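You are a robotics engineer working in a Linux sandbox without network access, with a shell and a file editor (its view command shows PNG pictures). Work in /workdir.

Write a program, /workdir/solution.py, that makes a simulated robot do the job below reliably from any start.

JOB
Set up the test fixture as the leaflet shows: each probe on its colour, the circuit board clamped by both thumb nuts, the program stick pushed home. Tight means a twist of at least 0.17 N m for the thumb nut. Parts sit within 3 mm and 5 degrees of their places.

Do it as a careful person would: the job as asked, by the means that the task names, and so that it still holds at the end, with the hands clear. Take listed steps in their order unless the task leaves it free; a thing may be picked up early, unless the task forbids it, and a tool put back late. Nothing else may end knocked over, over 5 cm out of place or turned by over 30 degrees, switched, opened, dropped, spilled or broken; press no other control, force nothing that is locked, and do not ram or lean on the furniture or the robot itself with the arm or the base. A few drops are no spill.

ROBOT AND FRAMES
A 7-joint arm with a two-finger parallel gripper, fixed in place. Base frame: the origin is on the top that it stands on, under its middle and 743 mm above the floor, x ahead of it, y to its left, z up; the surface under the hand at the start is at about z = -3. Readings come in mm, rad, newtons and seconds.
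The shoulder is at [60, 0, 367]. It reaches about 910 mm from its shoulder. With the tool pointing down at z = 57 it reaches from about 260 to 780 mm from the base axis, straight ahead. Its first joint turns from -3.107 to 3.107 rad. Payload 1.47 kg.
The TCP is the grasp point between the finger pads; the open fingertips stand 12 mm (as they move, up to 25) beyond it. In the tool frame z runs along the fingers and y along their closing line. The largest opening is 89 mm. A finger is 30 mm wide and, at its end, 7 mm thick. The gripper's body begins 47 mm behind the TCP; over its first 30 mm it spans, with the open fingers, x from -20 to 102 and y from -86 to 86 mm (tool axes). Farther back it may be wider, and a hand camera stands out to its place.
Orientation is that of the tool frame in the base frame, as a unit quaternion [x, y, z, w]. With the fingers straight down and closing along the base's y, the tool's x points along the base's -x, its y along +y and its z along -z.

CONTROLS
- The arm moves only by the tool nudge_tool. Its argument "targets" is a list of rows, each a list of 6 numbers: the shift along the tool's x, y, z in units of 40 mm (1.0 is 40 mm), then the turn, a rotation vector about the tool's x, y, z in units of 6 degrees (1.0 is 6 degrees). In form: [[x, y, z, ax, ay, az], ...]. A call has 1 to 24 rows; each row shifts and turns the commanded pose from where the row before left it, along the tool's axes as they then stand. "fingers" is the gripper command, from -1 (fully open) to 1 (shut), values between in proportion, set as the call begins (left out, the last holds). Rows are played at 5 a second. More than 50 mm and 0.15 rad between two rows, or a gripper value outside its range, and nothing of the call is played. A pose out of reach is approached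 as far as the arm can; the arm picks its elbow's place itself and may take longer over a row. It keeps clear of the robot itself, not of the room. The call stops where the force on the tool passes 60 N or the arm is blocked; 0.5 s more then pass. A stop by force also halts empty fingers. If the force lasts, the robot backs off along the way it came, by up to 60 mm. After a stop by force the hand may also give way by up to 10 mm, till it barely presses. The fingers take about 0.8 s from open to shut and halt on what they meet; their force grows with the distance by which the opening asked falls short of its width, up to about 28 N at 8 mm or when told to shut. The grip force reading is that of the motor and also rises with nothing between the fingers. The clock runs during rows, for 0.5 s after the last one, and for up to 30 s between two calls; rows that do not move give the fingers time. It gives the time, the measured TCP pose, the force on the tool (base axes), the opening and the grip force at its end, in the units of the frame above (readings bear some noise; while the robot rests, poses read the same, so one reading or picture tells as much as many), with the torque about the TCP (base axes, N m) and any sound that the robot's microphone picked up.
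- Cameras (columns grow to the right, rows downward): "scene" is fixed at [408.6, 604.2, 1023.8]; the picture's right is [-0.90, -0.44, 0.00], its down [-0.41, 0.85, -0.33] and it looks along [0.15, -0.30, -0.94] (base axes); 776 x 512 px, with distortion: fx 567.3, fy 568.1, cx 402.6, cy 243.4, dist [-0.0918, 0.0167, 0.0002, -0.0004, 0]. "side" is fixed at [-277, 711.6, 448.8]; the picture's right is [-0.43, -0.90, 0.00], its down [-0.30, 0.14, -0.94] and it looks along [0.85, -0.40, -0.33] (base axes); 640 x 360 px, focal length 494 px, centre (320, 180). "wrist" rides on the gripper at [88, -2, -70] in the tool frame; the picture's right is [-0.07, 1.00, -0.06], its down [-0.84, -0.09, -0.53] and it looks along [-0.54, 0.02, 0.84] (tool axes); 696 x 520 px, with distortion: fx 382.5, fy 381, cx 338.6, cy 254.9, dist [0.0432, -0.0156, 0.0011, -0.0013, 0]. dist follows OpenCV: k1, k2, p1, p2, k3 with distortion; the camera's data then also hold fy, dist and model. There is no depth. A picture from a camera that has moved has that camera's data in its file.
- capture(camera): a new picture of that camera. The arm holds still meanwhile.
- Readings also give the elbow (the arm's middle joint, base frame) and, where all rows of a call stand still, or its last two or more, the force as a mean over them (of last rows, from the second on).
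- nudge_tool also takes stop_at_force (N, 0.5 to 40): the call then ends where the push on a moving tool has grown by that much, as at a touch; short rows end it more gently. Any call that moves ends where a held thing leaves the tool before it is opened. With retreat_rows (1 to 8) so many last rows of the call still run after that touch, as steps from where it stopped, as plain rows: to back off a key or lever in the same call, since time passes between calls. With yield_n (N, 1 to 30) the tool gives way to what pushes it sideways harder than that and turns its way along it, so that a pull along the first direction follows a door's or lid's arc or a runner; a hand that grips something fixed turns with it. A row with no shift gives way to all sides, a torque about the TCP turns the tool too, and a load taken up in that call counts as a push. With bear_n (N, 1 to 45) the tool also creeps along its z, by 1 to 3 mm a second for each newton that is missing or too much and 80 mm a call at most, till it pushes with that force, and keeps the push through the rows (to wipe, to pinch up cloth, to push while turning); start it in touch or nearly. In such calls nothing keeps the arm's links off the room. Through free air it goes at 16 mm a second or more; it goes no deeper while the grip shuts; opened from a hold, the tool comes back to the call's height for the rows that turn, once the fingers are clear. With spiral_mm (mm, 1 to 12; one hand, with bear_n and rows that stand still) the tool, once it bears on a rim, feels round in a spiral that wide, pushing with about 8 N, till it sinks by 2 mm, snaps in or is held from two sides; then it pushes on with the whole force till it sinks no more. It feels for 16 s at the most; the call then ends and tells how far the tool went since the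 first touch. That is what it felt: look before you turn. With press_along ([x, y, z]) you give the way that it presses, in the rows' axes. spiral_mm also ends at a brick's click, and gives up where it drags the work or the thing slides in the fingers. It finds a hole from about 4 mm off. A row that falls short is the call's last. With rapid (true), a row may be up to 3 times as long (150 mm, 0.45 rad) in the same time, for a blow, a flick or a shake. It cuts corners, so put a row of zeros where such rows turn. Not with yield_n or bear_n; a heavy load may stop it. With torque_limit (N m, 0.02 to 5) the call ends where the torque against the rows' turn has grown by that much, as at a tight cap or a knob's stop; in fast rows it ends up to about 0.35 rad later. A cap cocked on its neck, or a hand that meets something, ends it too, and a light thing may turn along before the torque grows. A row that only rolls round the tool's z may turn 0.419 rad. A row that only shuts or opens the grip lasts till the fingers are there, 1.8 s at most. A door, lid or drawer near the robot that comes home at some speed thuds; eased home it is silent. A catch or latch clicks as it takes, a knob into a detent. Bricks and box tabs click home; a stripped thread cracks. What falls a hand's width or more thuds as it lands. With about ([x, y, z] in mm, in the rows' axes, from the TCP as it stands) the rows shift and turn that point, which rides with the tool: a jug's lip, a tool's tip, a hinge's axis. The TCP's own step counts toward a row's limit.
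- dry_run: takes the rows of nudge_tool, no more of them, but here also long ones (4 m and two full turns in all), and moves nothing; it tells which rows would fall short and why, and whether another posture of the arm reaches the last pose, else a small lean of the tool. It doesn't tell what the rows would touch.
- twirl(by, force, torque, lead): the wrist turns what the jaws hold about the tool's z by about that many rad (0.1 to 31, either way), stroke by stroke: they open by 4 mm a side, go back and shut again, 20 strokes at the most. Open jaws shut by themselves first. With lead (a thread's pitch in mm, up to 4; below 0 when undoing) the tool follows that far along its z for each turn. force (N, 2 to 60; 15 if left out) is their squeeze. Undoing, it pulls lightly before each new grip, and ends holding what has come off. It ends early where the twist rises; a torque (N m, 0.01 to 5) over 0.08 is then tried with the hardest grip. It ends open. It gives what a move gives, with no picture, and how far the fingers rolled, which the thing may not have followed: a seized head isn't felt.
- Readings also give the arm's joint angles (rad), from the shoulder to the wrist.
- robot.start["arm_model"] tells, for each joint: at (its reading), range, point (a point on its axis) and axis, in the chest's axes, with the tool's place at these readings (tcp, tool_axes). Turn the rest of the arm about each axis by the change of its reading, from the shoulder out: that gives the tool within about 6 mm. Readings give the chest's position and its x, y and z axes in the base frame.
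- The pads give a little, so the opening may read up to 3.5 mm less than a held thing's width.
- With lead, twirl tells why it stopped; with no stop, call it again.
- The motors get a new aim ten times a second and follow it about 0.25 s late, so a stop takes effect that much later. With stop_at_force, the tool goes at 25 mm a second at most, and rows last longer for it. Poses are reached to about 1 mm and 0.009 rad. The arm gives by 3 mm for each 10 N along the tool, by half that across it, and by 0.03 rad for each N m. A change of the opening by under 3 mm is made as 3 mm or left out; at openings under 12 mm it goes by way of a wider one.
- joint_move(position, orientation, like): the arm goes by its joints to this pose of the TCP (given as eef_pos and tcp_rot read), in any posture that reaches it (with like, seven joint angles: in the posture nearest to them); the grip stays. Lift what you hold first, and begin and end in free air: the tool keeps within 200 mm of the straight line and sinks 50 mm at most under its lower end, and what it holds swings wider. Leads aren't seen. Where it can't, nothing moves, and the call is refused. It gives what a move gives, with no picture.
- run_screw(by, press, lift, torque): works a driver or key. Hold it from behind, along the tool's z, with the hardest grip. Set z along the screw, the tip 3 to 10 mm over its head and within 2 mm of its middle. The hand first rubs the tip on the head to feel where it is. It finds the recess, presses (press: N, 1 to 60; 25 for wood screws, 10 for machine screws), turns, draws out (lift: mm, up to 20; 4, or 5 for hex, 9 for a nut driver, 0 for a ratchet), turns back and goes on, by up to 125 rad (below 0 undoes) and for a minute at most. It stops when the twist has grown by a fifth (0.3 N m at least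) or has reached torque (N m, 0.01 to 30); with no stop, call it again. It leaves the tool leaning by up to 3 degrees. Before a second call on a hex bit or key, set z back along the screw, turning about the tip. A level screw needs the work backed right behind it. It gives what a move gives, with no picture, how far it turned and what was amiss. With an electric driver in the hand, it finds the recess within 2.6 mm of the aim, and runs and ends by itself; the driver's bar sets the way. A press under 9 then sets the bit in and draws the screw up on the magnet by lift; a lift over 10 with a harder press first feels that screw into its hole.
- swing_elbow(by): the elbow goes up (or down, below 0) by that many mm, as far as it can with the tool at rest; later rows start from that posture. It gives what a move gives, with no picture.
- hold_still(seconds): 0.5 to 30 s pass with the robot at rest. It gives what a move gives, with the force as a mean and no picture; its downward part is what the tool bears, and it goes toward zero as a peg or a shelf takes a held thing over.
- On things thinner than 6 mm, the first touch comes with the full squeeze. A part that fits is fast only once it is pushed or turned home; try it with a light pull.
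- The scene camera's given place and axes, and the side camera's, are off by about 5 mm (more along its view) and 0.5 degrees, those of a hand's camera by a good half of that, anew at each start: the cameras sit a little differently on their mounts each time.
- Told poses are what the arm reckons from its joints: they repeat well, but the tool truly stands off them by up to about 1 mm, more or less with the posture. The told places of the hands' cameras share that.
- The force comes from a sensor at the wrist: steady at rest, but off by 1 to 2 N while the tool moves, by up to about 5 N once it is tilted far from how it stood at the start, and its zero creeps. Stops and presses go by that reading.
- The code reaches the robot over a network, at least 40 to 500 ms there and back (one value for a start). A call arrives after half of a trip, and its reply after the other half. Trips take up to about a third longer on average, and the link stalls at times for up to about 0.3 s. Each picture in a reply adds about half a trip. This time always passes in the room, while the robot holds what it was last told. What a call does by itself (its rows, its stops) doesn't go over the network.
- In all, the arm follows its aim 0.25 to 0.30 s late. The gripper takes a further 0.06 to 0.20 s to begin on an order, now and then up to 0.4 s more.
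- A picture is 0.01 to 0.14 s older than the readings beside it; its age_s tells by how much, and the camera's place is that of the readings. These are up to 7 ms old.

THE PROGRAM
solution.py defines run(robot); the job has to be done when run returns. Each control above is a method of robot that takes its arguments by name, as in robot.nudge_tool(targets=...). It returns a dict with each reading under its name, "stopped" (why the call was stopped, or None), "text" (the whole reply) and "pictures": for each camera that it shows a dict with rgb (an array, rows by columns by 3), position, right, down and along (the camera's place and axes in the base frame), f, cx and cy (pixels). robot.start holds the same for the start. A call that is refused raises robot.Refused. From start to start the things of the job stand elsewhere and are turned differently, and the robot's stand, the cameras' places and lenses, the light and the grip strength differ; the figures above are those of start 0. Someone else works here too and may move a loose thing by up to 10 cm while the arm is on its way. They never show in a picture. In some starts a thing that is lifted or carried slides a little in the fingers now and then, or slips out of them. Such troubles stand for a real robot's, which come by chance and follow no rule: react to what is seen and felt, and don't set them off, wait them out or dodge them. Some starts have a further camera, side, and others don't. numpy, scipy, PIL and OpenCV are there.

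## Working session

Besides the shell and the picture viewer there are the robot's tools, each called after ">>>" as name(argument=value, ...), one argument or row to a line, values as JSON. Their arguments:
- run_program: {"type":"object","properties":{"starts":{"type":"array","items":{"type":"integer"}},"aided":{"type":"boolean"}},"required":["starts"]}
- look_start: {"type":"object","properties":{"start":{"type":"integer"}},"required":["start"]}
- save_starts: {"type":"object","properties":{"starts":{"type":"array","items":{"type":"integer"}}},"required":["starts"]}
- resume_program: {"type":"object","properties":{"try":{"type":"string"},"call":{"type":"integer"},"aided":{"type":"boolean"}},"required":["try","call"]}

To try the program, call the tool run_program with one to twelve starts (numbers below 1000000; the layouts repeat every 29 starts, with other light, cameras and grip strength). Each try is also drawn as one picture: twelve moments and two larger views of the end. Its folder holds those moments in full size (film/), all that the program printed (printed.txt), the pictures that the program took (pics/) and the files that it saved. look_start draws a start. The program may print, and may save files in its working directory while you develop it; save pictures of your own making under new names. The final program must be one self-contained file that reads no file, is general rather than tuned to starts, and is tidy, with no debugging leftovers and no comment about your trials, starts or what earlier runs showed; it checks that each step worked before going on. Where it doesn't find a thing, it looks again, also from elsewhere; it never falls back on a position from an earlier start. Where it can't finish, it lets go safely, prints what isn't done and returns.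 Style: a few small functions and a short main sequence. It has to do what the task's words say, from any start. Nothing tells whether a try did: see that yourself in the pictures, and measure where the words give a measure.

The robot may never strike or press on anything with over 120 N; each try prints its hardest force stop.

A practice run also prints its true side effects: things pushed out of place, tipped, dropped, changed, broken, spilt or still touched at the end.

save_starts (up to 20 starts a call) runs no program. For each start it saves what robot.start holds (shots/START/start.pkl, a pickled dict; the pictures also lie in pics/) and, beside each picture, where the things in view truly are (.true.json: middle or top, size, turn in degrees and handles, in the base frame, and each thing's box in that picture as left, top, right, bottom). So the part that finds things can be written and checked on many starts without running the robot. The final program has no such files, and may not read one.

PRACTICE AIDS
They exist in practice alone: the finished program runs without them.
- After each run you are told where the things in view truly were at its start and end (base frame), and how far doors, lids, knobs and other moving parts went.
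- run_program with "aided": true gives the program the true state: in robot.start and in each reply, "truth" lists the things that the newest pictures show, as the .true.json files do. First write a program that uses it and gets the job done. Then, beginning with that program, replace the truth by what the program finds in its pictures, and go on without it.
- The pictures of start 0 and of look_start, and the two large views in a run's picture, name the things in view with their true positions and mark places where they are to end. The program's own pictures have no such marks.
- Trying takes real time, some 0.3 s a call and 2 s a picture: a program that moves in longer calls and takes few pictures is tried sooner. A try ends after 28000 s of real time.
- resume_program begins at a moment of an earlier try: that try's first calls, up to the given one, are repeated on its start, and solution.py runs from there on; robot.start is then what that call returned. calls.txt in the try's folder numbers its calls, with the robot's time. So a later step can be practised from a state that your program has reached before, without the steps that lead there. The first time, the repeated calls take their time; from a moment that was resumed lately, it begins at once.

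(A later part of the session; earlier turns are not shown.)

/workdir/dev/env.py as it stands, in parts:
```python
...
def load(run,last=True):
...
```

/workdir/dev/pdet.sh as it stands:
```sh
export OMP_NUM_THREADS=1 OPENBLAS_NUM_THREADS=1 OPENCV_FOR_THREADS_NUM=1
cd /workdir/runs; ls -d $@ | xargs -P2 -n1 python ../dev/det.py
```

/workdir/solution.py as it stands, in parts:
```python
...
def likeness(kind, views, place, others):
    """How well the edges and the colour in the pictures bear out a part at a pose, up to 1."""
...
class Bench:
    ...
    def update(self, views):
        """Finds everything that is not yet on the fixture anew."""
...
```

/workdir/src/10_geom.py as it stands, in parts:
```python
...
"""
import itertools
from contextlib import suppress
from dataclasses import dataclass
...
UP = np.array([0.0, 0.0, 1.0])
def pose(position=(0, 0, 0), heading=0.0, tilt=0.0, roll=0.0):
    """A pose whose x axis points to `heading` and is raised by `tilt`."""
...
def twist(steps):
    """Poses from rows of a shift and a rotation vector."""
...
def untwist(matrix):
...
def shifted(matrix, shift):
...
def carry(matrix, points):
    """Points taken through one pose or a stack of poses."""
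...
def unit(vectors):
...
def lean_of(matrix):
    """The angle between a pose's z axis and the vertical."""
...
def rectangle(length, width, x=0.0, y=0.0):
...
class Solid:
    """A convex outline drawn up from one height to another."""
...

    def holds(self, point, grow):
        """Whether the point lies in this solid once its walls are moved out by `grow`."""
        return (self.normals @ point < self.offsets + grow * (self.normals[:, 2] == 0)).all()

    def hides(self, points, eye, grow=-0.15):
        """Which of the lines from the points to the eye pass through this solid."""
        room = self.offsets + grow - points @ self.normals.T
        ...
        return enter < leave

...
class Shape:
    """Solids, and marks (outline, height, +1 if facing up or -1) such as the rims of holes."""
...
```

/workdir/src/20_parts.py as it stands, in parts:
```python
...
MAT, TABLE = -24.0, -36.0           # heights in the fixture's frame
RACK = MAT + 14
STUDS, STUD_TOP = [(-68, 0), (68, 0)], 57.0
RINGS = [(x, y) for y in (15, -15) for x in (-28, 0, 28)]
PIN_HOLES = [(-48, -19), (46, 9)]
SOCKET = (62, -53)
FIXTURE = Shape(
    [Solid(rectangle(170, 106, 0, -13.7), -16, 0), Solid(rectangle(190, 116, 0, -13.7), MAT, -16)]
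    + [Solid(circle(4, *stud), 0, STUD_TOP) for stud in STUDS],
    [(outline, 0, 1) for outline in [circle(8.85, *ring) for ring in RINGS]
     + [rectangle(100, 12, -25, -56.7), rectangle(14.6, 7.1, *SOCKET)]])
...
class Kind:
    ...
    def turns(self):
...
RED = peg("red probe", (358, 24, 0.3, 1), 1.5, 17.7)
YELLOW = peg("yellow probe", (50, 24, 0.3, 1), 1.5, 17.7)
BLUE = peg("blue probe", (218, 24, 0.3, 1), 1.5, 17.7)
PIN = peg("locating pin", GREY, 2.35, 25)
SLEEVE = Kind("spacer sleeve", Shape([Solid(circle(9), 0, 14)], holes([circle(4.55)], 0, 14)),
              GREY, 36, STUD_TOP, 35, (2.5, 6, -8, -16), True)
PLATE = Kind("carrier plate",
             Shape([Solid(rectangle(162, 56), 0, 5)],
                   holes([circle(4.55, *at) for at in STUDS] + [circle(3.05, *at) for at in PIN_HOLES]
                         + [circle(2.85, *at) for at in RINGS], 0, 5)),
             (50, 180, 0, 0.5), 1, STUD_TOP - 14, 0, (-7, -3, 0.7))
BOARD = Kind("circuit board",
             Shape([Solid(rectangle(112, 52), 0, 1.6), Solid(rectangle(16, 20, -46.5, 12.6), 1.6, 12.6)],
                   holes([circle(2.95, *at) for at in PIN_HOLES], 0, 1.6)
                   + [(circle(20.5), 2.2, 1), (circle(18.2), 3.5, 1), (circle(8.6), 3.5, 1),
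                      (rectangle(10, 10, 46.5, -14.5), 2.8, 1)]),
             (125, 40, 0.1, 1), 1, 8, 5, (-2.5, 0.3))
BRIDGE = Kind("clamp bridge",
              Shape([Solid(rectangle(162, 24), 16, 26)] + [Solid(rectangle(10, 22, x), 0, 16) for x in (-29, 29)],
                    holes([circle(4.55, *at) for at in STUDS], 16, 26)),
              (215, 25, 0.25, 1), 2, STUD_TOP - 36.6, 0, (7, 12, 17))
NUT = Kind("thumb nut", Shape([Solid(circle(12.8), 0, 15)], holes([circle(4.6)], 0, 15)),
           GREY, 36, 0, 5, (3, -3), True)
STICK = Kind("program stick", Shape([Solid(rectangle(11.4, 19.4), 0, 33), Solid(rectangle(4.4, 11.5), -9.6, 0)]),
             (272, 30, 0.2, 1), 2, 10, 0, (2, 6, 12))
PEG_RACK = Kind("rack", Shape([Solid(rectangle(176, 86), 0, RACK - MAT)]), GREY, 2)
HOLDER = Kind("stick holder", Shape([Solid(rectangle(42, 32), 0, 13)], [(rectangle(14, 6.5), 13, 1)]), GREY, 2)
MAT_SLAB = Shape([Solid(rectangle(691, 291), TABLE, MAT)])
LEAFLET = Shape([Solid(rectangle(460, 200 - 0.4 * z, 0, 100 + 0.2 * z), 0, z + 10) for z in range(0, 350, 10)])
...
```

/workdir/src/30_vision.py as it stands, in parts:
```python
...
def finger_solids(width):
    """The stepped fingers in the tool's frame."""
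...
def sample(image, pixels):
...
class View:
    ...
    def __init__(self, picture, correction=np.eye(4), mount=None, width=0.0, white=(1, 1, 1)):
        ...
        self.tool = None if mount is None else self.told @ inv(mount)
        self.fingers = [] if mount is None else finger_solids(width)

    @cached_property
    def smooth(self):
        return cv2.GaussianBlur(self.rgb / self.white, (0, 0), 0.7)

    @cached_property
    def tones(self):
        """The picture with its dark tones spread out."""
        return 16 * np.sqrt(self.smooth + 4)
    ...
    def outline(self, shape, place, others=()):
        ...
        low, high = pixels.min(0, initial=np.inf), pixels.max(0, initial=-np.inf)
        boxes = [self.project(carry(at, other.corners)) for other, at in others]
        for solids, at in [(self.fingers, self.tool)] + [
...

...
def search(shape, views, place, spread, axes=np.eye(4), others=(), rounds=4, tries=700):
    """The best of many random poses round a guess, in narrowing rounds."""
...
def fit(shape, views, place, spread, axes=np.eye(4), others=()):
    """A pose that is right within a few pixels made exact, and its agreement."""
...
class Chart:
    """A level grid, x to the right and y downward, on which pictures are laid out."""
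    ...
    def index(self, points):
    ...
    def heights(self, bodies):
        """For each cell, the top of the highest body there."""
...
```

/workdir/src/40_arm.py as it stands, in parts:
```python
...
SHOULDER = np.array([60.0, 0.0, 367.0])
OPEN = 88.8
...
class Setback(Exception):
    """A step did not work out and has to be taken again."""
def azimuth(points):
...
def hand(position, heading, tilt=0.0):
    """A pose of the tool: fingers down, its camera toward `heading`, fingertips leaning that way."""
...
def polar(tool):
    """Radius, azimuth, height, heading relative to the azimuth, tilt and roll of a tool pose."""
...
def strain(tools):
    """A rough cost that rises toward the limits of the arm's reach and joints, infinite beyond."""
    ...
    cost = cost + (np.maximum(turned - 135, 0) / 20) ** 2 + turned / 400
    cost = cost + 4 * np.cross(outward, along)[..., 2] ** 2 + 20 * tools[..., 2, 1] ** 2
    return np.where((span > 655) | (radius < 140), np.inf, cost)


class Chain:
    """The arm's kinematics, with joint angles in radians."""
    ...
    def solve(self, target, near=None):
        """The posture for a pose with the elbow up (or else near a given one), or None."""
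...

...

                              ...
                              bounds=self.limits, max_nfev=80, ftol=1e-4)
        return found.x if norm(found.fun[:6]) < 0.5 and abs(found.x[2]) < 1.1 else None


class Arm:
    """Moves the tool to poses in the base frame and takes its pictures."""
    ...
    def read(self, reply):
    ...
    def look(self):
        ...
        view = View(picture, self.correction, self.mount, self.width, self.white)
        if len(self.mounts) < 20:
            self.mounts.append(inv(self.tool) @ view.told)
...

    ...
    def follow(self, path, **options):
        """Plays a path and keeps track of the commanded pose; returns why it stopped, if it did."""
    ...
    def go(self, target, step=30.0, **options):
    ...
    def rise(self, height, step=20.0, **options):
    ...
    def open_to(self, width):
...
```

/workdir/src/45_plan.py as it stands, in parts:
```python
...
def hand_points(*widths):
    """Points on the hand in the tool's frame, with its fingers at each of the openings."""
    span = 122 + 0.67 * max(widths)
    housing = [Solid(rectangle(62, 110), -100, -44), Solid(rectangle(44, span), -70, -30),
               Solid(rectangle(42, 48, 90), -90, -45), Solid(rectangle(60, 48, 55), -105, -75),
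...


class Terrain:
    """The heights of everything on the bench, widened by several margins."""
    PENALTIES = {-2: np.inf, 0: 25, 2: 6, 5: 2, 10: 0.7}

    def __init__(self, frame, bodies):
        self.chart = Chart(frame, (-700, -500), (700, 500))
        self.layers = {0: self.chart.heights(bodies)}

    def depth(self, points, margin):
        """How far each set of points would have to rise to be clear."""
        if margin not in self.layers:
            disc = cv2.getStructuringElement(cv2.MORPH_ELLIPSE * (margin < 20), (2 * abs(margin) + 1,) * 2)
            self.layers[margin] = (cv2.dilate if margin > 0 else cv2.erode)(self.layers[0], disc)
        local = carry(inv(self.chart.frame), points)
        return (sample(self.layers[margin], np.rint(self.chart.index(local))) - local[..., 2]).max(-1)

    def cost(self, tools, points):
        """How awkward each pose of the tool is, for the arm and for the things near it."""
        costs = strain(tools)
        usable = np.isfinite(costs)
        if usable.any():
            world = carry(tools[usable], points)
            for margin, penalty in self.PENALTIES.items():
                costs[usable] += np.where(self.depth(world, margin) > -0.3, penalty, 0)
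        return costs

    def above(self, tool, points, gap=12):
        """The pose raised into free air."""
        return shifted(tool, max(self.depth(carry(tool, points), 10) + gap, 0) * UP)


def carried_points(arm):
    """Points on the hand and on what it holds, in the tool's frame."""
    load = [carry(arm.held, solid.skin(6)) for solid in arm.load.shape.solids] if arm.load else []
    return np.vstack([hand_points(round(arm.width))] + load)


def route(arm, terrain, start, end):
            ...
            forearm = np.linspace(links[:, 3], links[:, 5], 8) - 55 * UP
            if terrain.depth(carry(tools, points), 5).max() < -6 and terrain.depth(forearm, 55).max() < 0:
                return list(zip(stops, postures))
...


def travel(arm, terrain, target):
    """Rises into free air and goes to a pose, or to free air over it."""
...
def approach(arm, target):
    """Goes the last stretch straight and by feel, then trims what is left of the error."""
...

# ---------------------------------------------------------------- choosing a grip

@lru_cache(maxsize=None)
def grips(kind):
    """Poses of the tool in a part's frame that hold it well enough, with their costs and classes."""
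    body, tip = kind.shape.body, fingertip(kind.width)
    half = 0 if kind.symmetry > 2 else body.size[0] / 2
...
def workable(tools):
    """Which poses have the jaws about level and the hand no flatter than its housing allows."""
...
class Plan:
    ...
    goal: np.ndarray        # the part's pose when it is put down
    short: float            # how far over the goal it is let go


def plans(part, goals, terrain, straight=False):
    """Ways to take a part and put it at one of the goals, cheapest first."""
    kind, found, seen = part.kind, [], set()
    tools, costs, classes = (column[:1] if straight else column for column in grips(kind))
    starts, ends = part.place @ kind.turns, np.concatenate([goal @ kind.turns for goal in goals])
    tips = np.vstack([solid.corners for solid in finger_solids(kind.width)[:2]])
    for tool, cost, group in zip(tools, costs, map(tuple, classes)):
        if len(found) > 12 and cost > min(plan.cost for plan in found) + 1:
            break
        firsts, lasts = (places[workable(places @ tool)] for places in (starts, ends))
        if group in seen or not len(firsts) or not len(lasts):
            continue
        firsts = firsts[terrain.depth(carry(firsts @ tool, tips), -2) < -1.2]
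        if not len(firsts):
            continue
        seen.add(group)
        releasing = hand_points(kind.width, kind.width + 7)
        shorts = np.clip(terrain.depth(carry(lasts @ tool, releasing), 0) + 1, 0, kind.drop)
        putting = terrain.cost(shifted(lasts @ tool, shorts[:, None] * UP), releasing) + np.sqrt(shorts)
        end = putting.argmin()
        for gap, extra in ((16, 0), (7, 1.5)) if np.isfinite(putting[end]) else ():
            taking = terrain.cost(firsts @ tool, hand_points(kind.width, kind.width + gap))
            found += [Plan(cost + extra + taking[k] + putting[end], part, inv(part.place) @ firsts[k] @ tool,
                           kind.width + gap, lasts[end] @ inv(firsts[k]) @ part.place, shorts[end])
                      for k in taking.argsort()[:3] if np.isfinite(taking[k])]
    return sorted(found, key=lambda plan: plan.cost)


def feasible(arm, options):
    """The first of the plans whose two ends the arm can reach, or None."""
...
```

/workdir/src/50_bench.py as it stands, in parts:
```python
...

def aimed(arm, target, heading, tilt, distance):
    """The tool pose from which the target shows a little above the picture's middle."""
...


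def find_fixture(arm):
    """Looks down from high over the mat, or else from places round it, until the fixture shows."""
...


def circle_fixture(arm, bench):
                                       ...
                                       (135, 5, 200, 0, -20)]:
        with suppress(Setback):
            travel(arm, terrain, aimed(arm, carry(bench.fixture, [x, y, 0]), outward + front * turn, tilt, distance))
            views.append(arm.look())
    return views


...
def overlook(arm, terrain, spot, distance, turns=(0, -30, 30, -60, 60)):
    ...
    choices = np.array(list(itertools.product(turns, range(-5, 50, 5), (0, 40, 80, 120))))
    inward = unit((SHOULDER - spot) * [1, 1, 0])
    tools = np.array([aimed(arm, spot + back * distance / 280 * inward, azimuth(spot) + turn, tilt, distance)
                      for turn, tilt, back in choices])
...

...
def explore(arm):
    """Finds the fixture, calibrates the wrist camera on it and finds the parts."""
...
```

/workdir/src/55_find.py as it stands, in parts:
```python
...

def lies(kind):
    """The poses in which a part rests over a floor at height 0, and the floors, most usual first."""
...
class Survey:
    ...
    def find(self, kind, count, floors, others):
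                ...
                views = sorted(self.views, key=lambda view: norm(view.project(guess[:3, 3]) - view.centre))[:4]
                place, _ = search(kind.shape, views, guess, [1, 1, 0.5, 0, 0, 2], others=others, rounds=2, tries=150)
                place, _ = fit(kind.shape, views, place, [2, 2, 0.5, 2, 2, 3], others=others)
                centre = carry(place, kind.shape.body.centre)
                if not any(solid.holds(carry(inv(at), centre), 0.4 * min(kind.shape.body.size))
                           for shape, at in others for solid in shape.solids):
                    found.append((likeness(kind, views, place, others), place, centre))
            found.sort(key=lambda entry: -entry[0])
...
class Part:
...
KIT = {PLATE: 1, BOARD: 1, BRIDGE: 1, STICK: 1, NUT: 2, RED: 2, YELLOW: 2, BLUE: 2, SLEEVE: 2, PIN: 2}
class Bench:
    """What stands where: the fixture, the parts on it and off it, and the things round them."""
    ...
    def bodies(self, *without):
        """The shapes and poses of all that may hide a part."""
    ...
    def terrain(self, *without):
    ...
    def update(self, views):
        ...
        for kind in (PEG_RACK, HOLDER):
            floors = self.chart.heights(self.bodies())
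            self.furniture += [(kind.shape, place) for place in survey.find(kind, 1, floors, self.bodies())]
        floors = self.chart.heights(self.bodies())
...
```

```bash
cd /workdir && python - <<'E'
p='/workdir/src/10_geom.py'; s=open(p).read()
a=s.index("    def holds("); b=s.index("    def hides(")
s=s[:a]+s[b:]
open(p,'w').write(s)
p='/workdir/src/55_find.py'; s=open(p).read()
s=s.replace('''                if not any(solid.holds(carry(inv(at), centre), 0.4 * min(kind.shape.body.size))
                           for shape, at in others for solid in shape.solids):
''','''                if not clashes(kind, place, others):
''').replace('''def lies(kind):''','''def clashes(kind, place, others):
    """Whether a part at this pose would have its middle in another body."""
    centre = carry(place, kind.shape.body.centre)
    half = np.ptp(carry(place, kind.shape.body.corners)[:, 2]) / 2 * UP
    return any(solid.hides(carry(inv(at), [centre - 0.5 * half]), carry(inv(at), centre + 1.2 * half))[0]
               for shape, at in others for solid in shape.solids)


def lies(kind):''')
s=s.replace('''        floors = self.chart.heights(self.bodies())
        for kind, count''','''        floors = self.chart.heights(self.bodies() + [(LEAFLET, place) for place in self.leaflets])
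        for kind, count''')
open(p,'w').write(s)
E
cat > dev/pl.py <<'E'
exec(open('/workdir/dev/env.py').read())
def getbench(s):
    d=pickle.load(open(f'/workdir/tmp/bench{s}.pkl','rb')); b=Bench(d['F']); K={k.name:k for k in KIT}
    b.loose=[Part(K[n],p) for n,p in d['loose']]; b.furniture=list(zip([MAT_SLAB,PEG_RACK.shape,HOLDER.shape],d['furn'])); b.leaflets=d['leaf']
    b.clutter=[(Shape([Solid(rectangle(*z[:2]),MAT,RACK-2)]),p) for z,p in d['clutter']]
    class R: start=pickle.load(open(f'/workdir/shots/{s%29}/start.pkl','rb'))
    return Arm(R),b
STEPS=[(k,pose([*RINGS[i],0])) for k,ii in ((RED,(0,4)),(YELLOW,(1,5)),(BLUE,(2,3))) for i in ii]+[(PIN,pose([*a,0])) for a in PIN_HOLES]+[(SLEEVE,pose([*a,0])) for a in STUDS]+[(PLATE,pose(14*UP)),(BOARD,pose(19*UP)),(BRIDGE,pose(20.6*UP))]+[(NUT,pose([*a,57])) for a in STUDS]+[(STICK,pose([*SOCKET,0],90))]
if __name__=='__main__':
  for s in map(int,sys.argv[1:]):
    arm,b=getbench(s); out=[]
    for kind,seat in STEPS:
        t=time.time()
        P=sorted([p for part in b.loose if part.kind is kind for p in plans(part,[b.fixture@seat],b.terrain(part),kind is NUT)],key=lambda p:p.cost); p=feasible(arm,P)
        nm=kind.name.split()[-1][:3]
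        if p is None: out.append(f'{nm}:NONE/{len(P)}'); b.loose.remove(next(q for q in b.loose if q.kind is kind))
        else:
            a,c=polar(p.part.place@p.grip),polar(p.goal@p.grip); out.append(f'{nm}:{p.cost:.0f}'+(f'[{a[3]:.0f},{a[4]:.0f}>{c[3]:.0f},{c[4]:.0f} s{p.short:.0f} {time.time()-t:.0f}s]' if p.cost>3.5 else '')); b.loose.remove(p.part)
        b.mounted.append((kind,seat if kind is not NUT else shifted(seat,-10.4*UP)))
    print(s,' '.join(out))
E
export OMP_NUM_THREADS=1 OPENBLAS_NUM_THREADS=1; time (echo 0 4 5 8 9 20 21 22 24 26 | xargs -P2 -n5 python dev/pl.py)
```

```text
20 pro:4[1,30>4,30 s0 5s] pro:5[1,34>1,35 s0 3s] pro:3 pro:4[-148,-21>21,-20 s0 3s] pro:2 pro:4[-4,21>1,20 s0 2s] pin:8[0,0>-111,-0 s1 20s] pin:7[-1,5>-16,5 s8 9s] sle:4[-2,4>2,5 s0 11s] sle:4[-71,5>-17,5 s0 6s] pla:3 boa:4[2,-0>3,-0 s3 1s] bri:0 nut:1 nut:1 sti:11[-40,-36>-97,55 s0 0s]
21 pro:2 pro:5[-1,36>5,35 s0 3s] pro:4[-0,20>-131,20 s0 6s] pro:5[2,36>-145,35 s0 4s] pro:2 pro:3 pin:8[-1,-0>-107,-0 s1 17s] pin:10[5,14>-11,15 s6 7s] sle:4[3,5>-4,5 s0 5s] sle:NONE/0 pla:2 boa:10[123,-15>6,-15 s4 1s] bri:0 nut:1 nut:1 sti:10[129,60>88,-30 s0 0s]
22 pro:1 pro:2 pro:2 pro:4[143,-20>-2,-20 s0 2s] pro:3 pro:4[-5,20>-9,20 s0 5s] pin:8[43,-0>-130,-0 s1 21s] pin:10[4,40>141,40 s0 7s] sle:4[-37,5>-16,5 s0 6s] sle:NONE/0 pla:1 boa:2 bri:0 nut:1 nut:2 sti:0
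24 pro:2 pro:2 pro:2 pro:1 pro:2 pro:3 pin:8[-1,3>122,-0 s1 23s] pin:9[1,-0>8,-0 s8 6s] sle:4[5,7>1,5 s0 11s] sle:4[1,6>-3,5 s0 5s] pla:1 boa:2 bri:0 nut:1 nut:1 sti:8[12,50>-45,-40 s0 0s]
26 pro:1 pro:2 pro:2 pro:4[140,-25>6,-25 s0 2s] pro:2 pro:3 pin:12[3,54>18,55 s4 13s] pin:11[3,40>149,40 s0 7s] sle:4[-21,5>-10,5 s0 5s] sle:NONE/0 pla:2 boa:2 bri:0 nut:1 nut:1 sti:9[-13,-38>-114,50 s0 0s]
0 pro:1 pro:3 pro:3 pro:4[145,-25>0,-25 s0 3s] pro:3 pro:5[-3,31>-8,30 s0 3s] pin:8[2,0>-129,-0 s1 19s] pin:7[5,4>-37,5 s8 9s] sle:4[-2,5>-15,5 s0 11s] sle:4[5,5>-40,5 s0 6s] pla:3 boa:2 bri:1 nut:1 nut:NONE/0 sti:13[18,-41>-119,50 s0 0s]
4 pro:1 pro:1 pro:3 pro:6[-146,-36>-0,-35 s0 7s] pro:2 pro:3 pin:9[4,10>-98,10 s8 15s] pin:10[1,40>143,40 s0 7s] sle:4[-2,5>-15,5 s0 10s] sle:4[-8,-6>-10,-5 s0 5s] pla:1 boa:5[-153,0>-18,-0 s4 0s] bri:0 nut:1 nut:1 sti:10[14,45>60,-45 s0 0s]
5 pro:1 pro:2 pro:2 pro:4[-1,21>-137,20 s0 2s] pro:2 pro:4[3,25>1,25 s0 2s] pin:8[-3,1>-101,-0 s1 18s] pin:8[-3,9>-4,10 s6 7s] sle:4[5,5>2,5 s0 5s] sle:NONE/0 pla:1 boa:2 bri:0 nut:1 nut:1 sti:11[-19,-16>-86,75 s0 0s]
8 pro:1 pro:3 pro:3 pro:3 pro:2 pro:4[2,20>2,20 s0 2s] pin:8[-2,-1>-119,-0 s1 23s] pin:7[8,6>-25,5 s8 13s] sle:4[2,5>-5,5 s0 10s] sle:4[20,5>-27,5 s0 6s] pla:3 boa:8[138,10>-6,10 s4 1s] bri:0 nut:1 nut:1 sti:NONE/0
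9 pro:1 pro:1 pro:2 pro:2 pro:2 pro:2 pin:8[-4,-2>110,-0 s1 17s] pin:9[4,-1>-2,-0 s8 6s] sle:4[-2,-5>-2,-5 s0 5s] sle:NONE/0 pla:3 boa:3 bri:0 nut:1 nut:1 sti:16[20,45>-54,-45 s0 0s]
real	4m56.996s
user	9m36.223s
sys	0m3.186s
```

```bash
cd /workdir && python - <<'E'
p='/workdir/src/45_plan.py'; s=open(p).read()
s=s.replace("Solid(rectangle(62, 110), -100, -44), Solid(rectangle(44, span), -70, -30)","Solid(rectangle(60, 110), -100, -45), Solid(rectangle(38, span), -70, -37)")
a=s.index("class Terrain"); b=s.index("def carried_points")
s=s[:a]+'''class Terrain:
    """The heights of everything on the bench, widened by several margins."""
    PENALTIES = {-2: np.inf, 0: 20, 1: 4, 3: 1.5, 8: 0.7}

    def __init__(self, frame, bodies):
        self.chart = Chart(frame, (-700, -500), (700, 500))
        self.to_cells = inv(frame @ pose([*self.chart.low, 0]))
        self.layers = {0: self.chart.heights(bodies)}

    def layer(self, margin):
        if margin not in self.layers:
            disc = cv2.getStructuringElement(cv2.MORPH_ELLIPSE * (margin < 20), (2 * abs(margin) + 1,) * 2)
            self.layers[margin] = (cv2.dilate if margin > 0 else cv2.erode)(self.layers[0], disc)
        return self.layers[margin]

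    def depth(self, tools, points, *margins):
        """How far points carried by each tool pose would have to rise to be clear, for each margin."""
        local = carry(np.float32(self.to_cells @ tools), np.float32(points))
        cells = np.rint(local[..., :2])
        depths = [(sample(self.layer(margin), cells) - local[..., 2]).max(-1) for margin in margins]
        return depths[0] if len(margins) == 1 else np.array(depths)

    def cost(self, tools, points, limit=np.inf):
        """How awkward each pose of the tool is, for the arm and for the things near it."""
        costs = strain(tools)
        usable = costs < limit
        if usable.any():
            touching = self.depth(tools[usable], points, *self.PENALTIES).T > -0.3
            costs[usable] += np.where(touching, list(self.PENALTIES.values()), 0).sum(1)
        return np.where(costs < limit, costs, np.inf)

    def above(self, tool, points):
        """The pose raised into free air."""
        return shifted(tool, max(self.depth(tool, points, 8) + 12, 0) * UP)


'''+s[b:]
s=s.replace("terrain.depth(carry(tools, points), 5).max() < -6 and terrain.depth(forearm, 55).max() < 0","terrain.depth(tools, points, 5).max() < -6 and terrain.depth(pose(), forearm, 55).max() < 0")
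a=s.index("def plans("); b=s.index("def feasible")
s=s[:a]+'''def plans(part, goals, terrain, straight=False):
    """Ways to take a part and put it at one of the goals, cheapest first."""
    kind, found, seen, limit = part.kind, [], set(), 80
    tools, costs, classes = (column[:1] if straight else column for column in grips(kind))
    starts, ends = part.place @ kind.turns, np.concatenate([goal @ kind.turns for goal in goals])
    tips = np.vstack([solid.corners for solid in finger_solids(kind.width)[:2]])
    releasing = hand_points(kind.width, kind.width + 7)
    for tool, cost, group in zip(tools, costs, map(tuple, classes)):
        if group in seen or cost > limit - 2:
            continue
        firsts, lasts = (places[workable(places @ tool)] for places in (starts, ends))
        if len(firsts) and len(lasts):
            firsts = firsts[terrain.depth(firsts @ tool, tips, -2) < -1.2]
        if len(firsts) and len(lasts):
            seen.add(group)
            taking = np.array([terrain.cost(firsts @ tool, hand_points(kind.width, kind.width + gap), limit - cost)
                               + extra for gap, extra in GAPS])
            if cost + taking.min() < limit:
                shorts = np.clip(terrain.depth(lasts @ tool, releasing, 0) + 1, 0, kind.drop)
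                putting = cost + 0.8 * shorts + terrain.cost(shifted(lasts @ tool, shorts[:, None] * UP), releasing)
                end, taking = putting.argmin(), taking + putting.min()
                limit = min(limit, taking.min() + 1.5)
                found += [Plan(taking[gap, k], part, inv(part.place) @ firsts[k] @ tool, kind.width + GAPS[gap][0],
                               lasts[end] @ inv(firsts[k]) @ part.place) for gap, k in np.argwhere(taking < limit)]
    return sorted(found, key=lambda plan: plan.cost)


'''+s[b:]
s=s.replace("    short: float            # how far over the goal it is let go\n","")
s=s.replace("choosing a grip\n\n","choosing a grip\n\nGAPS = [(16, 0), (7, 1.5)]      # how much wider than a part the jaws may open, and the cost of that\n\n\n")
open(p,'w').write(s)
E
sed -i 's/ s{p.short:.0f}/ z{carry(p.goal@p.grip,finger_solids(kind.width)[0].corners)[:,2].min()-(b.fixture@seat)[2,3]:.0f}/' dev/pl.py
cat > tmp/t1.py <<'E'
__name__='x'; exec(open('/workdir/dev/pl.py').read())
for s,K in ((5,SLEEVE),(22,SLEEVE),(0,NUT)):
    arm,b=getbench(s)
    for p in b.loose:
        if p.kind is K:
            t=b.terrain(p); T=p.place@K.turns[:36:3]@grips(K)[0][0]
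            print(s,untwist(inv(b.fixture)@p.place),t.depth(T,hand_points(K.width),-2),len(plans(p,[b.fixture@pose([68,0,0])],t)))
E
python tmp/t1.py
```

```text
5 [ -17.23 -150.75  -24.49    0.2     0.45   -0.17] [-1.83 -1.82 -1.86 -1.83 -1.82 -1.86 -1.83 -1.82 -1.86 -1.83 -1.82 -1.86] 127
5 [235.46  21.56 -23.86  -1.54   0.23  -0.83] [11.45 11.55 11.5  11.42 11.55 11.51 11.45 11.55 11.5  11.42 11.55 11.51] 0
22 [172.23 -48.5  -24.53  -0.75   0.29  -0.16] [-1.68 -1.66 -1.73 -1.69 -1.66 -1.71 -1.68 -1.66 -1.73 -1.69 -1.66 -1.71] 45
22 [217.01  29.57 -23.04  -2.37   1.97  -1.98] [11.83 11.72 11.58 11.82 11.75 11.63 11.83 11.72 11.58 11.82 11.75 11.63] 0
0 [  68.13 -176.77  -25.22    0.18   -0.42   -1.45] [-1.6  -1.64 -1.59 -1.58 -1.61 -1.58 -1.6  -1.64 -1.59 -1.58 -1.61 -1.58] 31
0 [ 124.58 -195.02  -25.41    0.17   -2.07   -2.09] [-1.01 -0.8  -0.69 -0.84 -0.71 -0.73 -1.01 -0.8  -0.69 -0.84 -0.71 -0.73] 2
```

```bash
cd /workdir && sed -i 's/\[1, 1, 0.5, 0, 0, 2\]/[1, 1, 0, 0, 0, 2]/; s/\[2, 2, 0.5, 2, 2, 3\]/[2, 2, 0, 0, 0, 3]/' src/55_find.py && bash dev/pdet.sh 007_start5 008_start9 '009*' | grep -o '^0.*\|nut:[0-9,]*\|slee:[0-9,]*' | paste - - - ; export OMP_NUM_THREADS=1 OPENBLAS_NUM_THREADS=1; time (echo 0 4 5 8 9 20 21 22 24 26 | xargs -P2 -n5 python dev/pl.py)
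```

```text
007_start5 t 32 bad [] furn 3	nut:67,67	slee:81,70,13
008_start9 t 33 bad [] furn 3	nut:68,67,32	slee:82,47,18
009_start0 t 30 bad [] furn 3	nut:67,66	slee:81,79
009_start20 t 30 bad [] furn 3	nut:61,59,46	slee:81,77
009_start22 t 31 bad [] furn 3	nut:68,67	slee:81,45,19
009_start21 t 32 bad [] furn 3	nut:65,64,33	slee:83,52,49
009_start26 t 36 bad [] furn 3	nut:66,66,26	slee:77,40,19
009_start24 t 41 bad [] furn 3	nut:71,69,43	slee:82,73
009_start4 t 31 bad [] furn 3	nut:70,65,35	slee:83,81
009_start8 t 31 bad [] furn 3	nut:70,70,37	slee:83,83
0 pro:1 pro:4[-1,25>1,25 z2 0s] pro:3 pro:4[5,20>140,20 z2 0s] pro:3 pro:4[-3,30>22,30 z2 0s] pin:5[5,-0>52,-0 z2 2s] pin:3 sle:2 sle:2 pla:3 boa:3 bri:1 nut:1 nut:1 sti:12[16,-15>-119,75 z2 0s]
4 pro:1 pro:1 pro:3 pro:4[-5,30>130,30 z2 0s] pro:2 pro:2 pin:8[1,35>-8,35 z2 2s] pin:6[4,15>142,15 z2 1s] sle:2 sle:2 pla:1 boa:5[-153,-0>-18,-0 z-2 0s] bri:0 nut:1 nut:1 sti:10[13,50>60,-40 z2 0s]
5 pro:1 pro:3 pro:2 pro:4[-1,20>-127,20 z2 0s] pro:2 pro:4[4,25>1,25 z2 0s] pin:5[-1,-0>79,-0 z2 3s] pin:5[-1,5>-4,5 z2 1s] sle:2 sle:3 pla:1 boa:3 bri:0 nut:1 nut:1 sti:10[-19,-15>-85,75 z2 0s]
8 pro:1 pro:3 pro:2 pro:2 pro:2 pro:4[1,20>2,20 z2 0s] pin:5[-1,-0>61,-0 z2 3s] pin:4[1,5>-26,5 z2 1s] sle:2 sle:2 pla:3 boa:8[142,-0>-6,-0 z0 0s] bri:0 nut:1 nut:1 sti:NONE/0
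9 pro:1 pro:1 pro:2 pro:1 pro:2 pro:2 pin:5[-4,-0>-70,-0 z2 2s] pin:3 sle:2 sle:20[-85,-15>120,75 z-8 0s] pla:2 boa:3 bri:0 nut:1 nut:1 sti:14[18,45>-54,-45 z12 0s]
20 pro:4[2,30>4,30 z2 0s] pro:4[1,35>1,35 z2 0s] pro:3 pro:4[1,20>-139,20 z2 0s] pro:3 pro:4[-1,20>1,20 z2 0s] pin:5[0,-0>69,-0 z2 2s] pin:3 sle:2 sle:2 pla:2 boa:4[3,-0>3,-0 z-2 0s] bri:0 nut:1 nut:1 sti:10[-41,-15>-97,75 z2 0s]
21 pro:2 pro:5[3,35>5,35 z2 0s] pro:4[3,20>-131,20 z2 0s] pro:5[-3,35>-135,35 z2 0s] pro:2 pro:3 pin:5[-1,-0>73,-0 z2 2s] pin:7[-142,-25>-12,-25 z2 1s] sle:2 sle:13[155,-15>-23,75 z3 1s] pla:2 boa:7[128,-0>7,-0 z0 0s] bri:0 nut:1 nut:1 sti:10[128,60>88,-30 z2 0s]
22 pro:1 pro:2 pro:2 pro:4[-145,-20>-2,-20 z2 0s] pro:3 pro:4[1,20>1,20 z2 0s] pin:5[-1,-0>50,-0 z2 2s] pin:8[-4,45>141,45 z2 1s] sle:2 sle:NONE/5 pla:1 boa:3 bri:0 nut:1 nut:1 sti:0
24 pro:1 pro:1 pro:2 pro:1 pro:2 pro:2 pin:5[0,-0>-58,-0 z2 3s] pin:3 sle:2 sle:2 pla:1 boa:3 bri:0 nut:1 nut:1 sti:8[13,50>-45,-40 z2 0s]
26 pro:1 pro:2 pro:2 pro:4[-143,-25>6,-25 z2 0s] pro:2 pro:3 pin:8[-0,35>-3,35 z2 1s] pin:8[151,-30>-31,-30 z2 1s] sle:2 sle:35[89,-15>-97,75 z-21 0s] pla:2 boa:3 bri:0 nut:1 nut:1 sti:9[-14,-20>-114,70 z2 0s]
real	0m28.393s
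user	0m53.534s
sys	0m2.244s
```

```bash
cd /workdir && python - <<'E'
p='/workdir/src/45_plan.py'; s=open(p).read()
s=s.replace('''def plans(part''','''def placings(kind, tools, terrain):
    """The cost of letting a part go at each pose of the tool, and how far short of it that must be."""
    releasing = hand_points(kind.width, kind.width + GAPS[-1][0])
    shorts = np.clip(terrain.depth(tools, releasing, 0) + 1, 0, kind.drop)
    return 0.8 * shorts + terrain.cost(shifted(tools, shorts[:, None] * UP), releasing), shorts


def plans(part''')
s=s.replace("    releasing = hand_points(kind.width, kind.width + 7)\n","")
s=s.replace('''                shorts = np.clip(terrain.depth(lasts @ tool, releasing, 0) + 1, 0, kind.drop)
                putting = cost + 0.8 * shorts + terrain.cost(shifted(lasts @ tool, shorts[:, None] * UP), releasing)
''','''                putting = cost + placings(kind, lasts @ tool, terrain)[0]
''')
a=s.index("def feasible")
s=s[:a]+'''def best_plan(arm, bench, parts, goals, straight=False, without=()):
    """The cheapest way to put one of the parts at one of the goals that the arm can reach, or None."""
    options = [plan for part in parts for plan in plans(part, goals, bench.terrain(part, *without), straight)]
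    return next((plan for plan in sorted(options, key=lambda plan: plan.cost)[:40] if all(
        arm.chain.solve(place @ plan.grip) is not None for place in (plan.part.place, plan.goal))), None)


'''
s=s.replace("    return sorted(found, key=lambda plan: plan.cost)\n","    return found\n").replace('"""Ways to take a part and put it at one of the goals, cheapest first."""','"""The better ways to take a part and put it at one of the goals."""')
open(p,'w').write(s)
p='/workdir/src/40_arm.py'; s=open(p).read()
s=s.replace("+ 20 * tools[..., 2, 1] ** 2\n","+ 20 * tools[..., 2, 1] ** 2\n    cost = cost + (np.maximum(125 - lean_of(tools), 0) / 12) ** 2\n")
open(p,'w').write(s)
p='/workdir/src/20_parts.py'; s=open(p).read()
s=s.replace("(2, 6, 12))","(2, 6, 12, 22, -18))")
open(p,'w').write(s)
p='/workdir/src/50_bench.py'; s=open(p).read()
a=s.index("def aimed"); b=s.index("def find_fixture")
s=s[:a]+'''def aimed(arm, tool, spot, distance, ray=(0, -0.12)):
    """The tool's pose moved, without turning, to where the camera sees a spot along a given ray."""
    return shifted(tool, spot - carry(tool @ arm.camera, distance * unit(np.r_[ray, 1])))


'''+s[b:]
s=s.replace('''        with suppress(Setback):
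            travel(arm, terrain, aimed(arm, carry(bench.fixture, [x, y, 0]), outward + front * turn, tilt, distance))
''','''        spot = carry(bench.fixture, [x, y, 0])
        with suppress(Setback):
            travel(arm, terrain, aimed(arm, hand(spot, outward + front * turn, tilt), spot, distance))
''').replace("aimed(arm, spot + back * distance / 280 * inward, azimuth(spot) + turn, tilt, distance)","aimed(arm, hand(spot, azimuth(spot) + turn, tilt), spot + back * inward, distance)").replace("inward = unit((SHOULDER - spot) * [1, 1, 0])","inward = unit((SHOULDER - spot) * [1, 1, 0]) * distance / 280")
open(p,'w').write(s)
E
cat > src/60_work.py <<'E'
# ---------------------------------------------------------------- taking and putting

class Lost(Setback):
    """A part is not where it was thought to be."""


def sights(arm, terrain, tool, spot, size, ray=(0, -0.28)):
    """Two pictures with the hand turned as for its work: from off to one side, then from over it."""
    points = carried_points(arm)
    aside = [aimed(arm, tool, spot, distance + 0.4 * size, ray) for distance in (135, 160, 190, 230)]
    views = []
    with suppress(Setback):
        travel(arm, terrain, next((at for at in aside if terrain.depth(at, points, 8) < -8), aside[-1]))
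        views.append(arm.look())
    travel(arm, terrain, shifted(tool, 25 * UP))
    return views + [arm.look()]


def locate(kind, views, guess, others):
    """A part's exact pose near a guess, and how well the pictures bear it out."""
    spin = 0 if kind.symmetry > 2 and abs(guess[2, 2]) > 0.9 else 3
    found = []
    for shift, lean in ((2, 0), (2, 4), (6, 12)):
        place, _ = search(kind.shape, views, guess, [shift, shift, shift / 2, lean, lean, spin * shift / 2],
                          others=others, rounds=4 + lean // 4)
        place, _ = fit(kind.shape, views, place, [2, 2, 1, lean / 2, lean / 2, spin], others=others)
        found.append((place, likeness(kind, views, place, others) - 0.025 * len(found)))
        if found[-1][1] > 0.45 and lean:
            break
    return max(found, key=lambda pair: pair[1])


def locate_fixture(arm, bench, views):
    """Brings the fixture's pose up to date, since it is not fastened down."""
    def others(view):
        return [(kind.shape, bench.fixture @ seat) for kind, seat in bench.mounted]

    place, _ = search(FIXTURE, views, bench.fixture, [1.5, 1.5, 0.5, 0, 0, 0.7], others=others(0))
    place, score = fit(FIXTURE, views, place, [2, 2, 0.7, 0, 0, 1], others=others(0))
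    note("fixture", untwist(inv(bench.fixture) @ place)[[0, 1, 2, 5]], score)
    if score < 0.3:
        raise Lost("the fixture is not where it was")
    bench.fixture = place


def take(arm, bench, plan):
    """Looks closely at a part, grips it and lifts it clear."""
    part, kind = plan.part, plan.part.kind
    arm.open_to(kind.width + 30)
    views = sights(arm, bench.terrain(), part.place @ plan.grip, carry(part.place, kind.shape.body.centre),
                   max(kind.shape.body.size))
    place, score = locate(kind, views, part.place, bench.bodies(part))
    change = untwist(inv(part.place) @ place)
    note("seen", change, score)
    if score < 0.28:
        raise Lost(f"the {kind.name} is not where it was seen")
    part.place = place
    if norm(change[:3]) > 4 or norm(change[3:]) > 10:
        raise Setback(f"the {kind.name} lies otherwise than planned for")
    arm.open_to(plan.opening)
    approach(arm, place @ plan.grip)
    arm.open_to(0)
    note("grip", arm.width, arm.force)
    if not -3.5 < arm.width - kind.width < 1.5:
        arm.open_to(plan.opening)
        raise Setback(f"the jaws did not close on the {kind.name}")
    bench.loose.remove(part)
    arm.load, arm.held = kind, twist(untwist(inv(arm.tool) @ place @ plan.grip) * [1, 0, 1, 0, 1, 0]) @ inv(plan.grip)
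    arm.rise(16, 4)


def check_hold(arm, view):
    """Makes sure that the part is still in the fingers, and finds how it sits there now."""
    kind, expected = arm.load, view.tool @ arm.held
    if arm.width < kind.width - 4:
        arm.load = None
        raise Lost(f"the {kind.name} slipped out of the fingers")
    view = view.bare()
    place, score = fit(kind.shape, [view], expected, [0.2, 0.2, 0.2, 0.2, 0.4, 0.2], view.tool)
    slid, _ = search(kind.shape, [view], expected, [3, 0.2, 4, 0.2, 6, 0.2], view.tool, rounds=6)
    slid, slid_score = fit(kind.shape, [view], slid, [1, 0.2, 1, 0.2, 3, 0.2], view.tool)
    note("hold", (inv(view.tool) @ (place - expected))[:3, 3], untwist(inv(expected) @ place)[3:], score,
         (inv(view.tool) @ (slid - expected))[:3, 3], untwist(inv(expected) @ slid)[3:], slid_score)
    arm.held = inv(view.tool) @ (slid if slid_score > score + 0.06 else place)


def lower(arm, tool, entry, short):
    """Lowers the held part over its guides, feeling for them if it is held up."""
    approach(arm, shifted(tool, (max(entry, short) + 3) * UP))
    stopped = arm.go(shifted(tool, max(entry - 4, short) * UP), 1.0, stop_at_force=5)
    for _ in range(3):
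        stopped = stopped or arm.go(shifted(tool, (short or -2) * UP), 1.8, stop_at_force=5)
        note("down", (arm.tool - tool)[:3, 3], stopped, arm.force)
        if arm.tool[2, 3] - tool[2, 3] < short + 1.8:
            return
        arm.follow([arm.aim] * 4, bear_n=8, spiral_mm=2.5, press_along=(-arm.aim[2, :3]).tolist())
        note("spiral", (arm.tool - tool)[:3, 3], arm.reply["text"][-300:])
        tool, stopped = shifted(tool, (arm.tool - tool)[:3, 3] * [1, 1, 0]), None
    raise Setback(f"the {arm.load.name} did not go in")


def let_go(arm):
    arm.open_to(arm.load.width + GAPS[-1][0])
    arm.load = None


def bring(arm, bench, goal):
    """Carries the held part over its place on the fixture and lowers it there."""
    kind, seat = arm.load, inv(bench.fixture) @ goal
    tool = goal @ inv(arm.held)
    beside = (0.5 * np.sign(tool[:3, 1] @ bench.fixture[:3, 1]), -0.1) if kind.symmetry < 3 and kind is not STICK else (0, -0.2)
    views = sights(arm, bench.terrain(), tool, carry(bench.fixture, [0, -15, 0]), 130, beside)
    check_hold(arm, views[-1])
    locate_fixture(arm, bench, views)
    tool = bench.fixture @ seat @ inv(arm.held)
    cost, short = placings(kind, tool[None], bench.terrain())
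    note("place", cost, short)
    lower(arm, tool, kind.entry, short[0])


def confirm(arm, bench, kind, seat):
    """Draws the hand back and checks by sight that the part sits in its place."""
    part = Part(kind, bench.fixture @ seat)
    bench.loose.append(part)
    terrain, tool = bench.terrain(), arm.tool
    arm.go(terrain.above(arm.aim, carried_points(arm)), 6)
    arm.open_to(OPEN)
    views = sights(arm, terrain, tool, part.place[:3, 3], max(kind.shape.body.size))
    place, score = locate(kind, views, part.place, bench.bodies(part))
    error = untwist(inv(part.place) @ place)
    note("confirm", error, score)
    bench.loose.remove(part)
    if score < 0.25 or norm(error[:3]) > 2.5 or norm(error[3:]) > 5:
        raise Lost(f"the {kind.name} does not sit in its place")
    bench.mounted.append((kind, seat))


E
python - <<'E'
p='/workdir/src/30_vision.py'; s=open(p).read()
s=s.replace('''        self.fingers = [] if mount is None else finger_solids(width)
''','''        self.fingers = [] if mount is None else finger_solids(width)
        self.load = []      # the shape and pose of what the hand holds

    def bare(self):
        """This view with the held part no longer counted as hiding anything."""
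        view = copy.copy(self)
        view.load = []
        return view
''').replace('''        boxes = [self.project''','''        others = [*others, *self.load]
        boxes = [self.project''')
open(p,'w').write(s)
p='/workdir/src/40_arm.py'; s=open(p).read()
s=s.replace('''        if len(self.mounts) < 20:''','''        if self.load:
            view.load = [(self.load.shape, view.tool @ self.held)]
        if len(self.mounts) < 20:''')
open(p,'w').write(s)
p='/workdir/src/10_geom.py'; s=open(p).read()
s=s.replace("import itertools\n","import copy\nimport itertools\n")
open(p,'w').write(s)
E
cat >> dev/hook.py <<'E'
_OUT=open('log.txt','w')
def note(*a):
    print(f'[{len(_LOG)-1}]',*[round(float(x),2) if isinstance(x,(float,np.floating)) else x for x in a],file=_OUT,flush=True)
_KN={k.name:k for k in [*KIT,PEG_RACK,HOLDER]}
def _state(arm,b):
    return dict(F=b.fixture,frame=b.chart.frame,loose=[(p.kind.name,p.place) for p in b.loose],mounted=[(k.name,s) for k,s in b.mounted],furn=[p for _,p in b.furniture],leaf=b.leaflets,clutter=[(c.body.size,p) for c,p in b.clutter],
        arm={k:getattr(arm,k) for k in ('aim','held','correction','white','mounts','mount')},load=arm.load and arm.load.name,clock=arm.reply['clock'],chain=arm.chain.__dict__)
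def _restore(robot,d):
    b=Bench(d['frame'],1); b.fixture=d['F']; b.loose=[Part(_KN[n],p) for n,p in d['loose']]; b.mounted=[(_KN[n],p) for n,p in d['mounted']]
    b.furniture=list(zip([MAT_SLAB,PEG_RACK.shape,HOLDER.shape],d['furn'])); b.leaflets=d['leaf']; b.clutter=[(Shape([Solid(rectangle(*z[:2]),MAT,RACK-2)]),p) for z,p in d['clutter']]
    arm=Arm.__new__(Arm); arm.robot=robot; arm.chain=Chain.__new__(Chain); arm.chain.__dict__=d['chain']; arm.__dict__.update(d['arm']); arm.load=_KN.get(d['load'])
    if robot: arm.read(robot.start)
    return arm,b
E
cat > dev/exp6.py <<'E'
STEPS=[(k,pose([*RINGS[i],0])) for k,ii in ((RED,(0,4)),(YELLOW,(1,5)),(BLUE,(2,3))) for i in ii]+[(PIN,pose([*a,0])) for a in PIN_HOLES]+[(SLEEVE,pose([*a,0])) for a in STUDS]+[(PLATE,pose(14*UP)),(BOARD,pose(19*UP)),(BRIDGE,pose(20.6*UP))]
def run(robot):
    arm=Arm(robot); bench=explore(arm); S=[]
    try:
      for kind,seat in STEPS:
        S.append(_state(arm,bench))
        plan=best_plan(arm,bench,[p for p in bench.loose if p.kind is kind],[bench.fixture@seat]); note('==',kind.name,plan.cost,arm.reply['clock'])
        take(arm,bench,plan); bring(arm,bench,plan.goal); let_go(arm); confirm(arm,bench,kind,seat)
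      arm.read(robot.hold_still(seconds=.5)); S.append(_state(arm,bench))
    finally: _pk.dump(S,open('states.pkl','wb'))
E
cat src/[1-6]*.py dev/exp6.py dev/hook.py > solution.py; cd tmp && python -c "import sys; sys.path.insert(0,'..'); import solution"
```

```text
(no output)
```

>>> run_program(
  starts=[4],
  aided=true,
)

```text
start 4: the program crashed; ended at 346 s after 222 calls; force stops 0; side effects: the hand isn't clear of probe; picture: runs/010_start4/film.png
truly, at the start (base frame, mm): red probe middle [713.0, 190.0, 22.0], turned -52.0 degrees; yellow probe middle [803.0, 254.0, 21.0], turned 126.0 degrees; blue probe middle [718.0, 240.0, 22.0], turned 174.0 degrees; blue probe middle [675.0, 266.0, 21.0], turned 113.0 degrees; red probe middle [667.0, 195.0, 22.0], turned -75.0 degrees; yellow probe middle [759.0, 186.0, 22.0], turned -54.0 degrees; locating pin middle [804.0, 181.0, 26.0], turned 142.0 degrees; locating pin middle [763.0, 236.0, 26.0], turned -165.0 degrees; spacer sleeve middle [591.0, 267.0, 11.0], turned 11.0 degrees; spacer sleeve middle [368.0, 72.0, 11.0], turned -90.0 degrees; carrier plate middle [727.0, 52.0, 19.0], turned -170.0 degrees; circuit board middle [263.0, 83.0, 23.0], turned 51.0 degrees; clamp bridge middle [302.0, 205.0, 17.0], turned 157.0 degrees; thumb nut middle [472.0, 294.0, 12.0], turned 95.0 degrees; thumb nut middle [425.0, 281.0, 12.0], turned -15.0 degrees; program stick middle [295.0, 311.0, 10.0], turned -24.0 degrees
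truly, at the end (base frame, mm): red probe middle [517.0, 71.0, 32.0], turned -63.0 degrees; yellow probe middle [464.0, 106.0, 32.0], turned -111.0 degrees; blue probe middle [718.0, 240.0, 22.0], turned 174.0 degrees; blue probe middle [635.0, 220.0, 20.0], turned 97.0 degrees; red probe middle [492.0, 103.0, 32.0], turned -73.0 degrees; yellow probe middle [488.0, 73.0, 32.0], turned -174.0 degrees; locating pin middle [804.0, 181.0, 26.0], turned 142.0 degrees; locating pin middle [763.0, 236.0, 26.0], turned -165.0 degrees; spacer sleeve middle [591.0, 267.0, 11.0], turned 11.0 degrees; spacer sleeve middle [368.0, 72.0, 11.0], turned -90.0 degrees; carrier plate middle [727.0, 52.0, 19.0], turned -170.0 degrees; circuit board middle [263.0, 83.0, 23.0], turned 51.0 degrees; clamp bridge middle [302.0, 205.0, 17.0], turned 157.0 degrees; thumb nut middle [472.0, 294.0, 12.0], turned 95.0 degrees; thumb nut middle [425.0, 281.0, 12.0], turned -15.0 degrees; program stick middle [295.0, 311.0, 10.0], turned -24.0 degrees
real 324 cpu 39
Traceback (most recent call last):
  File "solution.py", line 1295, in run
    try: _run(robot)
         ~~~~^^^^^^^
  File "solution.py", line 1277, in run
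    take(arm,bench,plan); bring(arm,bench,plan.goal); let_go(arm); confirm(arm,bench,kind,seat)
                          ~~~~~^^^^^^^^^^^^^^^^^^^^^
  File "solution.py", line 1245, in bring
    check_hold(arm, views[-1])
    ~~~~~~~~~~^^^^^^^^^^^^^^^^
  File "solution.py", line 1209, in check_hold
    raise Lost(f"the {kind.name} slipped out of the fingers")
<run_path>.Lost: the blue probe slipped out of the fingers
```

```bash
cd /workdir && sed 's/  */ /g' runs/010_start4/log.txt | cut -c1-170 | head -120
```

```text
[17] == red probe 1.06 74.5
[19] seen [ 0.17 0.13 -0.47 0. 0. 0. ] 0.6
[19] grip 12.0 [ 0.27 -0.07 0.48]
[21] hold [-0.18 0.01 -0.04] [ 0.11 -0.24 0. ] 0.37 [-5.22 -0.07 4.72] [-0.7 2.23 -0.13] 0.41
[21] fixture [-0.15 -0.18 0.33 0.03] 0.64
[21] place [0.01] [0.]
[21] down [0.02 0.16 9.54] stopped in row 8: the force on the tool changed by as much as was asked; the commanded pose now lies on the row's line, as far along as the too
[21] spiral [-0.98 0.46 -0.66] t the tool's z of: [3.665, -3.84]
the tool went since the first touch: [-1.0, 0.3, -10.4]
chest position: [0.3, 0.0, 367.0]
chest axes: [[1.0, 0.0, 0.0], [0.0, 1.0, 0.0], [0.0, 0.0, 1.0]]
stopped in row 4: it sank and bears again, or is held from two sides; the commanded pose is now the measured one
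[21] down [ 0.9 -0.2 -0.66] None [ 0. -0.5 3. ]
[23] confirm [-0.13 -0.11 -0.21 0. 0. 0. ] 0.54
[23] == red probe 1.06 152.7
[25] seen [-0.24 -0.06 0.35 0. 0. 0. ] 0.61
[25] grip 12.0 [ 0.19 -0.39 0.17]
[27] hold [-0.08 0.02 0.04] [ 0.11 -0.18 0. ] 0.34 [-4.89 0. 4.59] [-0.49 2.41 -0.23] 0.38
[27] fixture [ 0.3 0.11 -0.41 0.03] 0.66
[27] place [0.] [0.]
[27] down [ 0.55 -0. 0.39] stopped in row 6: the force on the tool changed by as much as was asked; the commanded pose now lies on the row's line, as far along as the too
[29] confirm [-0.06 0.36 -0.16 0. 0. -0. ] 0.52
[29] == yellow probe 3.13 198.2
[31] seen [ 0.11 -0.24 0.35 0. 0. 0. ] 0.59
[31] grip 12.0 [-0.15 -0.32 0.28]
[33] hold [-0.02 0.14 0.09] [-0.04 0.18 0. ] 0.41 [-4.86 -0.03 5.2 ] [-0.82 -2.57 -0.41] 0.42
[33] fixture [-0.11 -0.14 0.28 -0.01] 0.63
[33] place [0.09] [0.]
[33] down [0.79 0.26 0.08] stopped in row 6: the force on the tool changed by as much as was asked; the commanded pose now lies on the row's line, as far along as the too
[35] confirm [ 0.14 -0.03 0.16 0. 0. -0. ] 0.56
[35] == yellow probe 4.22 249.1
[37] seen [-0.02 0.58 -0.48 6.5 0.65 0.02] 0.64
[37] grip 12.0 [ 0.07 -0.48 -0.03]
[39] hold [-0.13 -0.03 -0.15] [ 0.04 0.12 -0. ] 0.44 [-1.76 -0.07 1.17] [-0.1 0.76 -0.13] 0.44
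[39] fixture [-0.21 0.12 -0.09 -0.03] 0.7
[39] place [0.83] [0.]
[39] down [0.46 0.02 0.05] stopped in row 6: the force on the tool changed by as much as was asked; the commanded pose now lies on the row's line, as far along as the too
[41] confirm [-0.44 0.29 0.12 0. 0. 0. ] 0.59
[41] == blue probe 1.76 309.0
[43] seen [ 0.19 0.51 -0.64 7.51 -0.67 0.09] 0.55
[43] grip 12.0 [-0.09 -0.16 -0.15]
```

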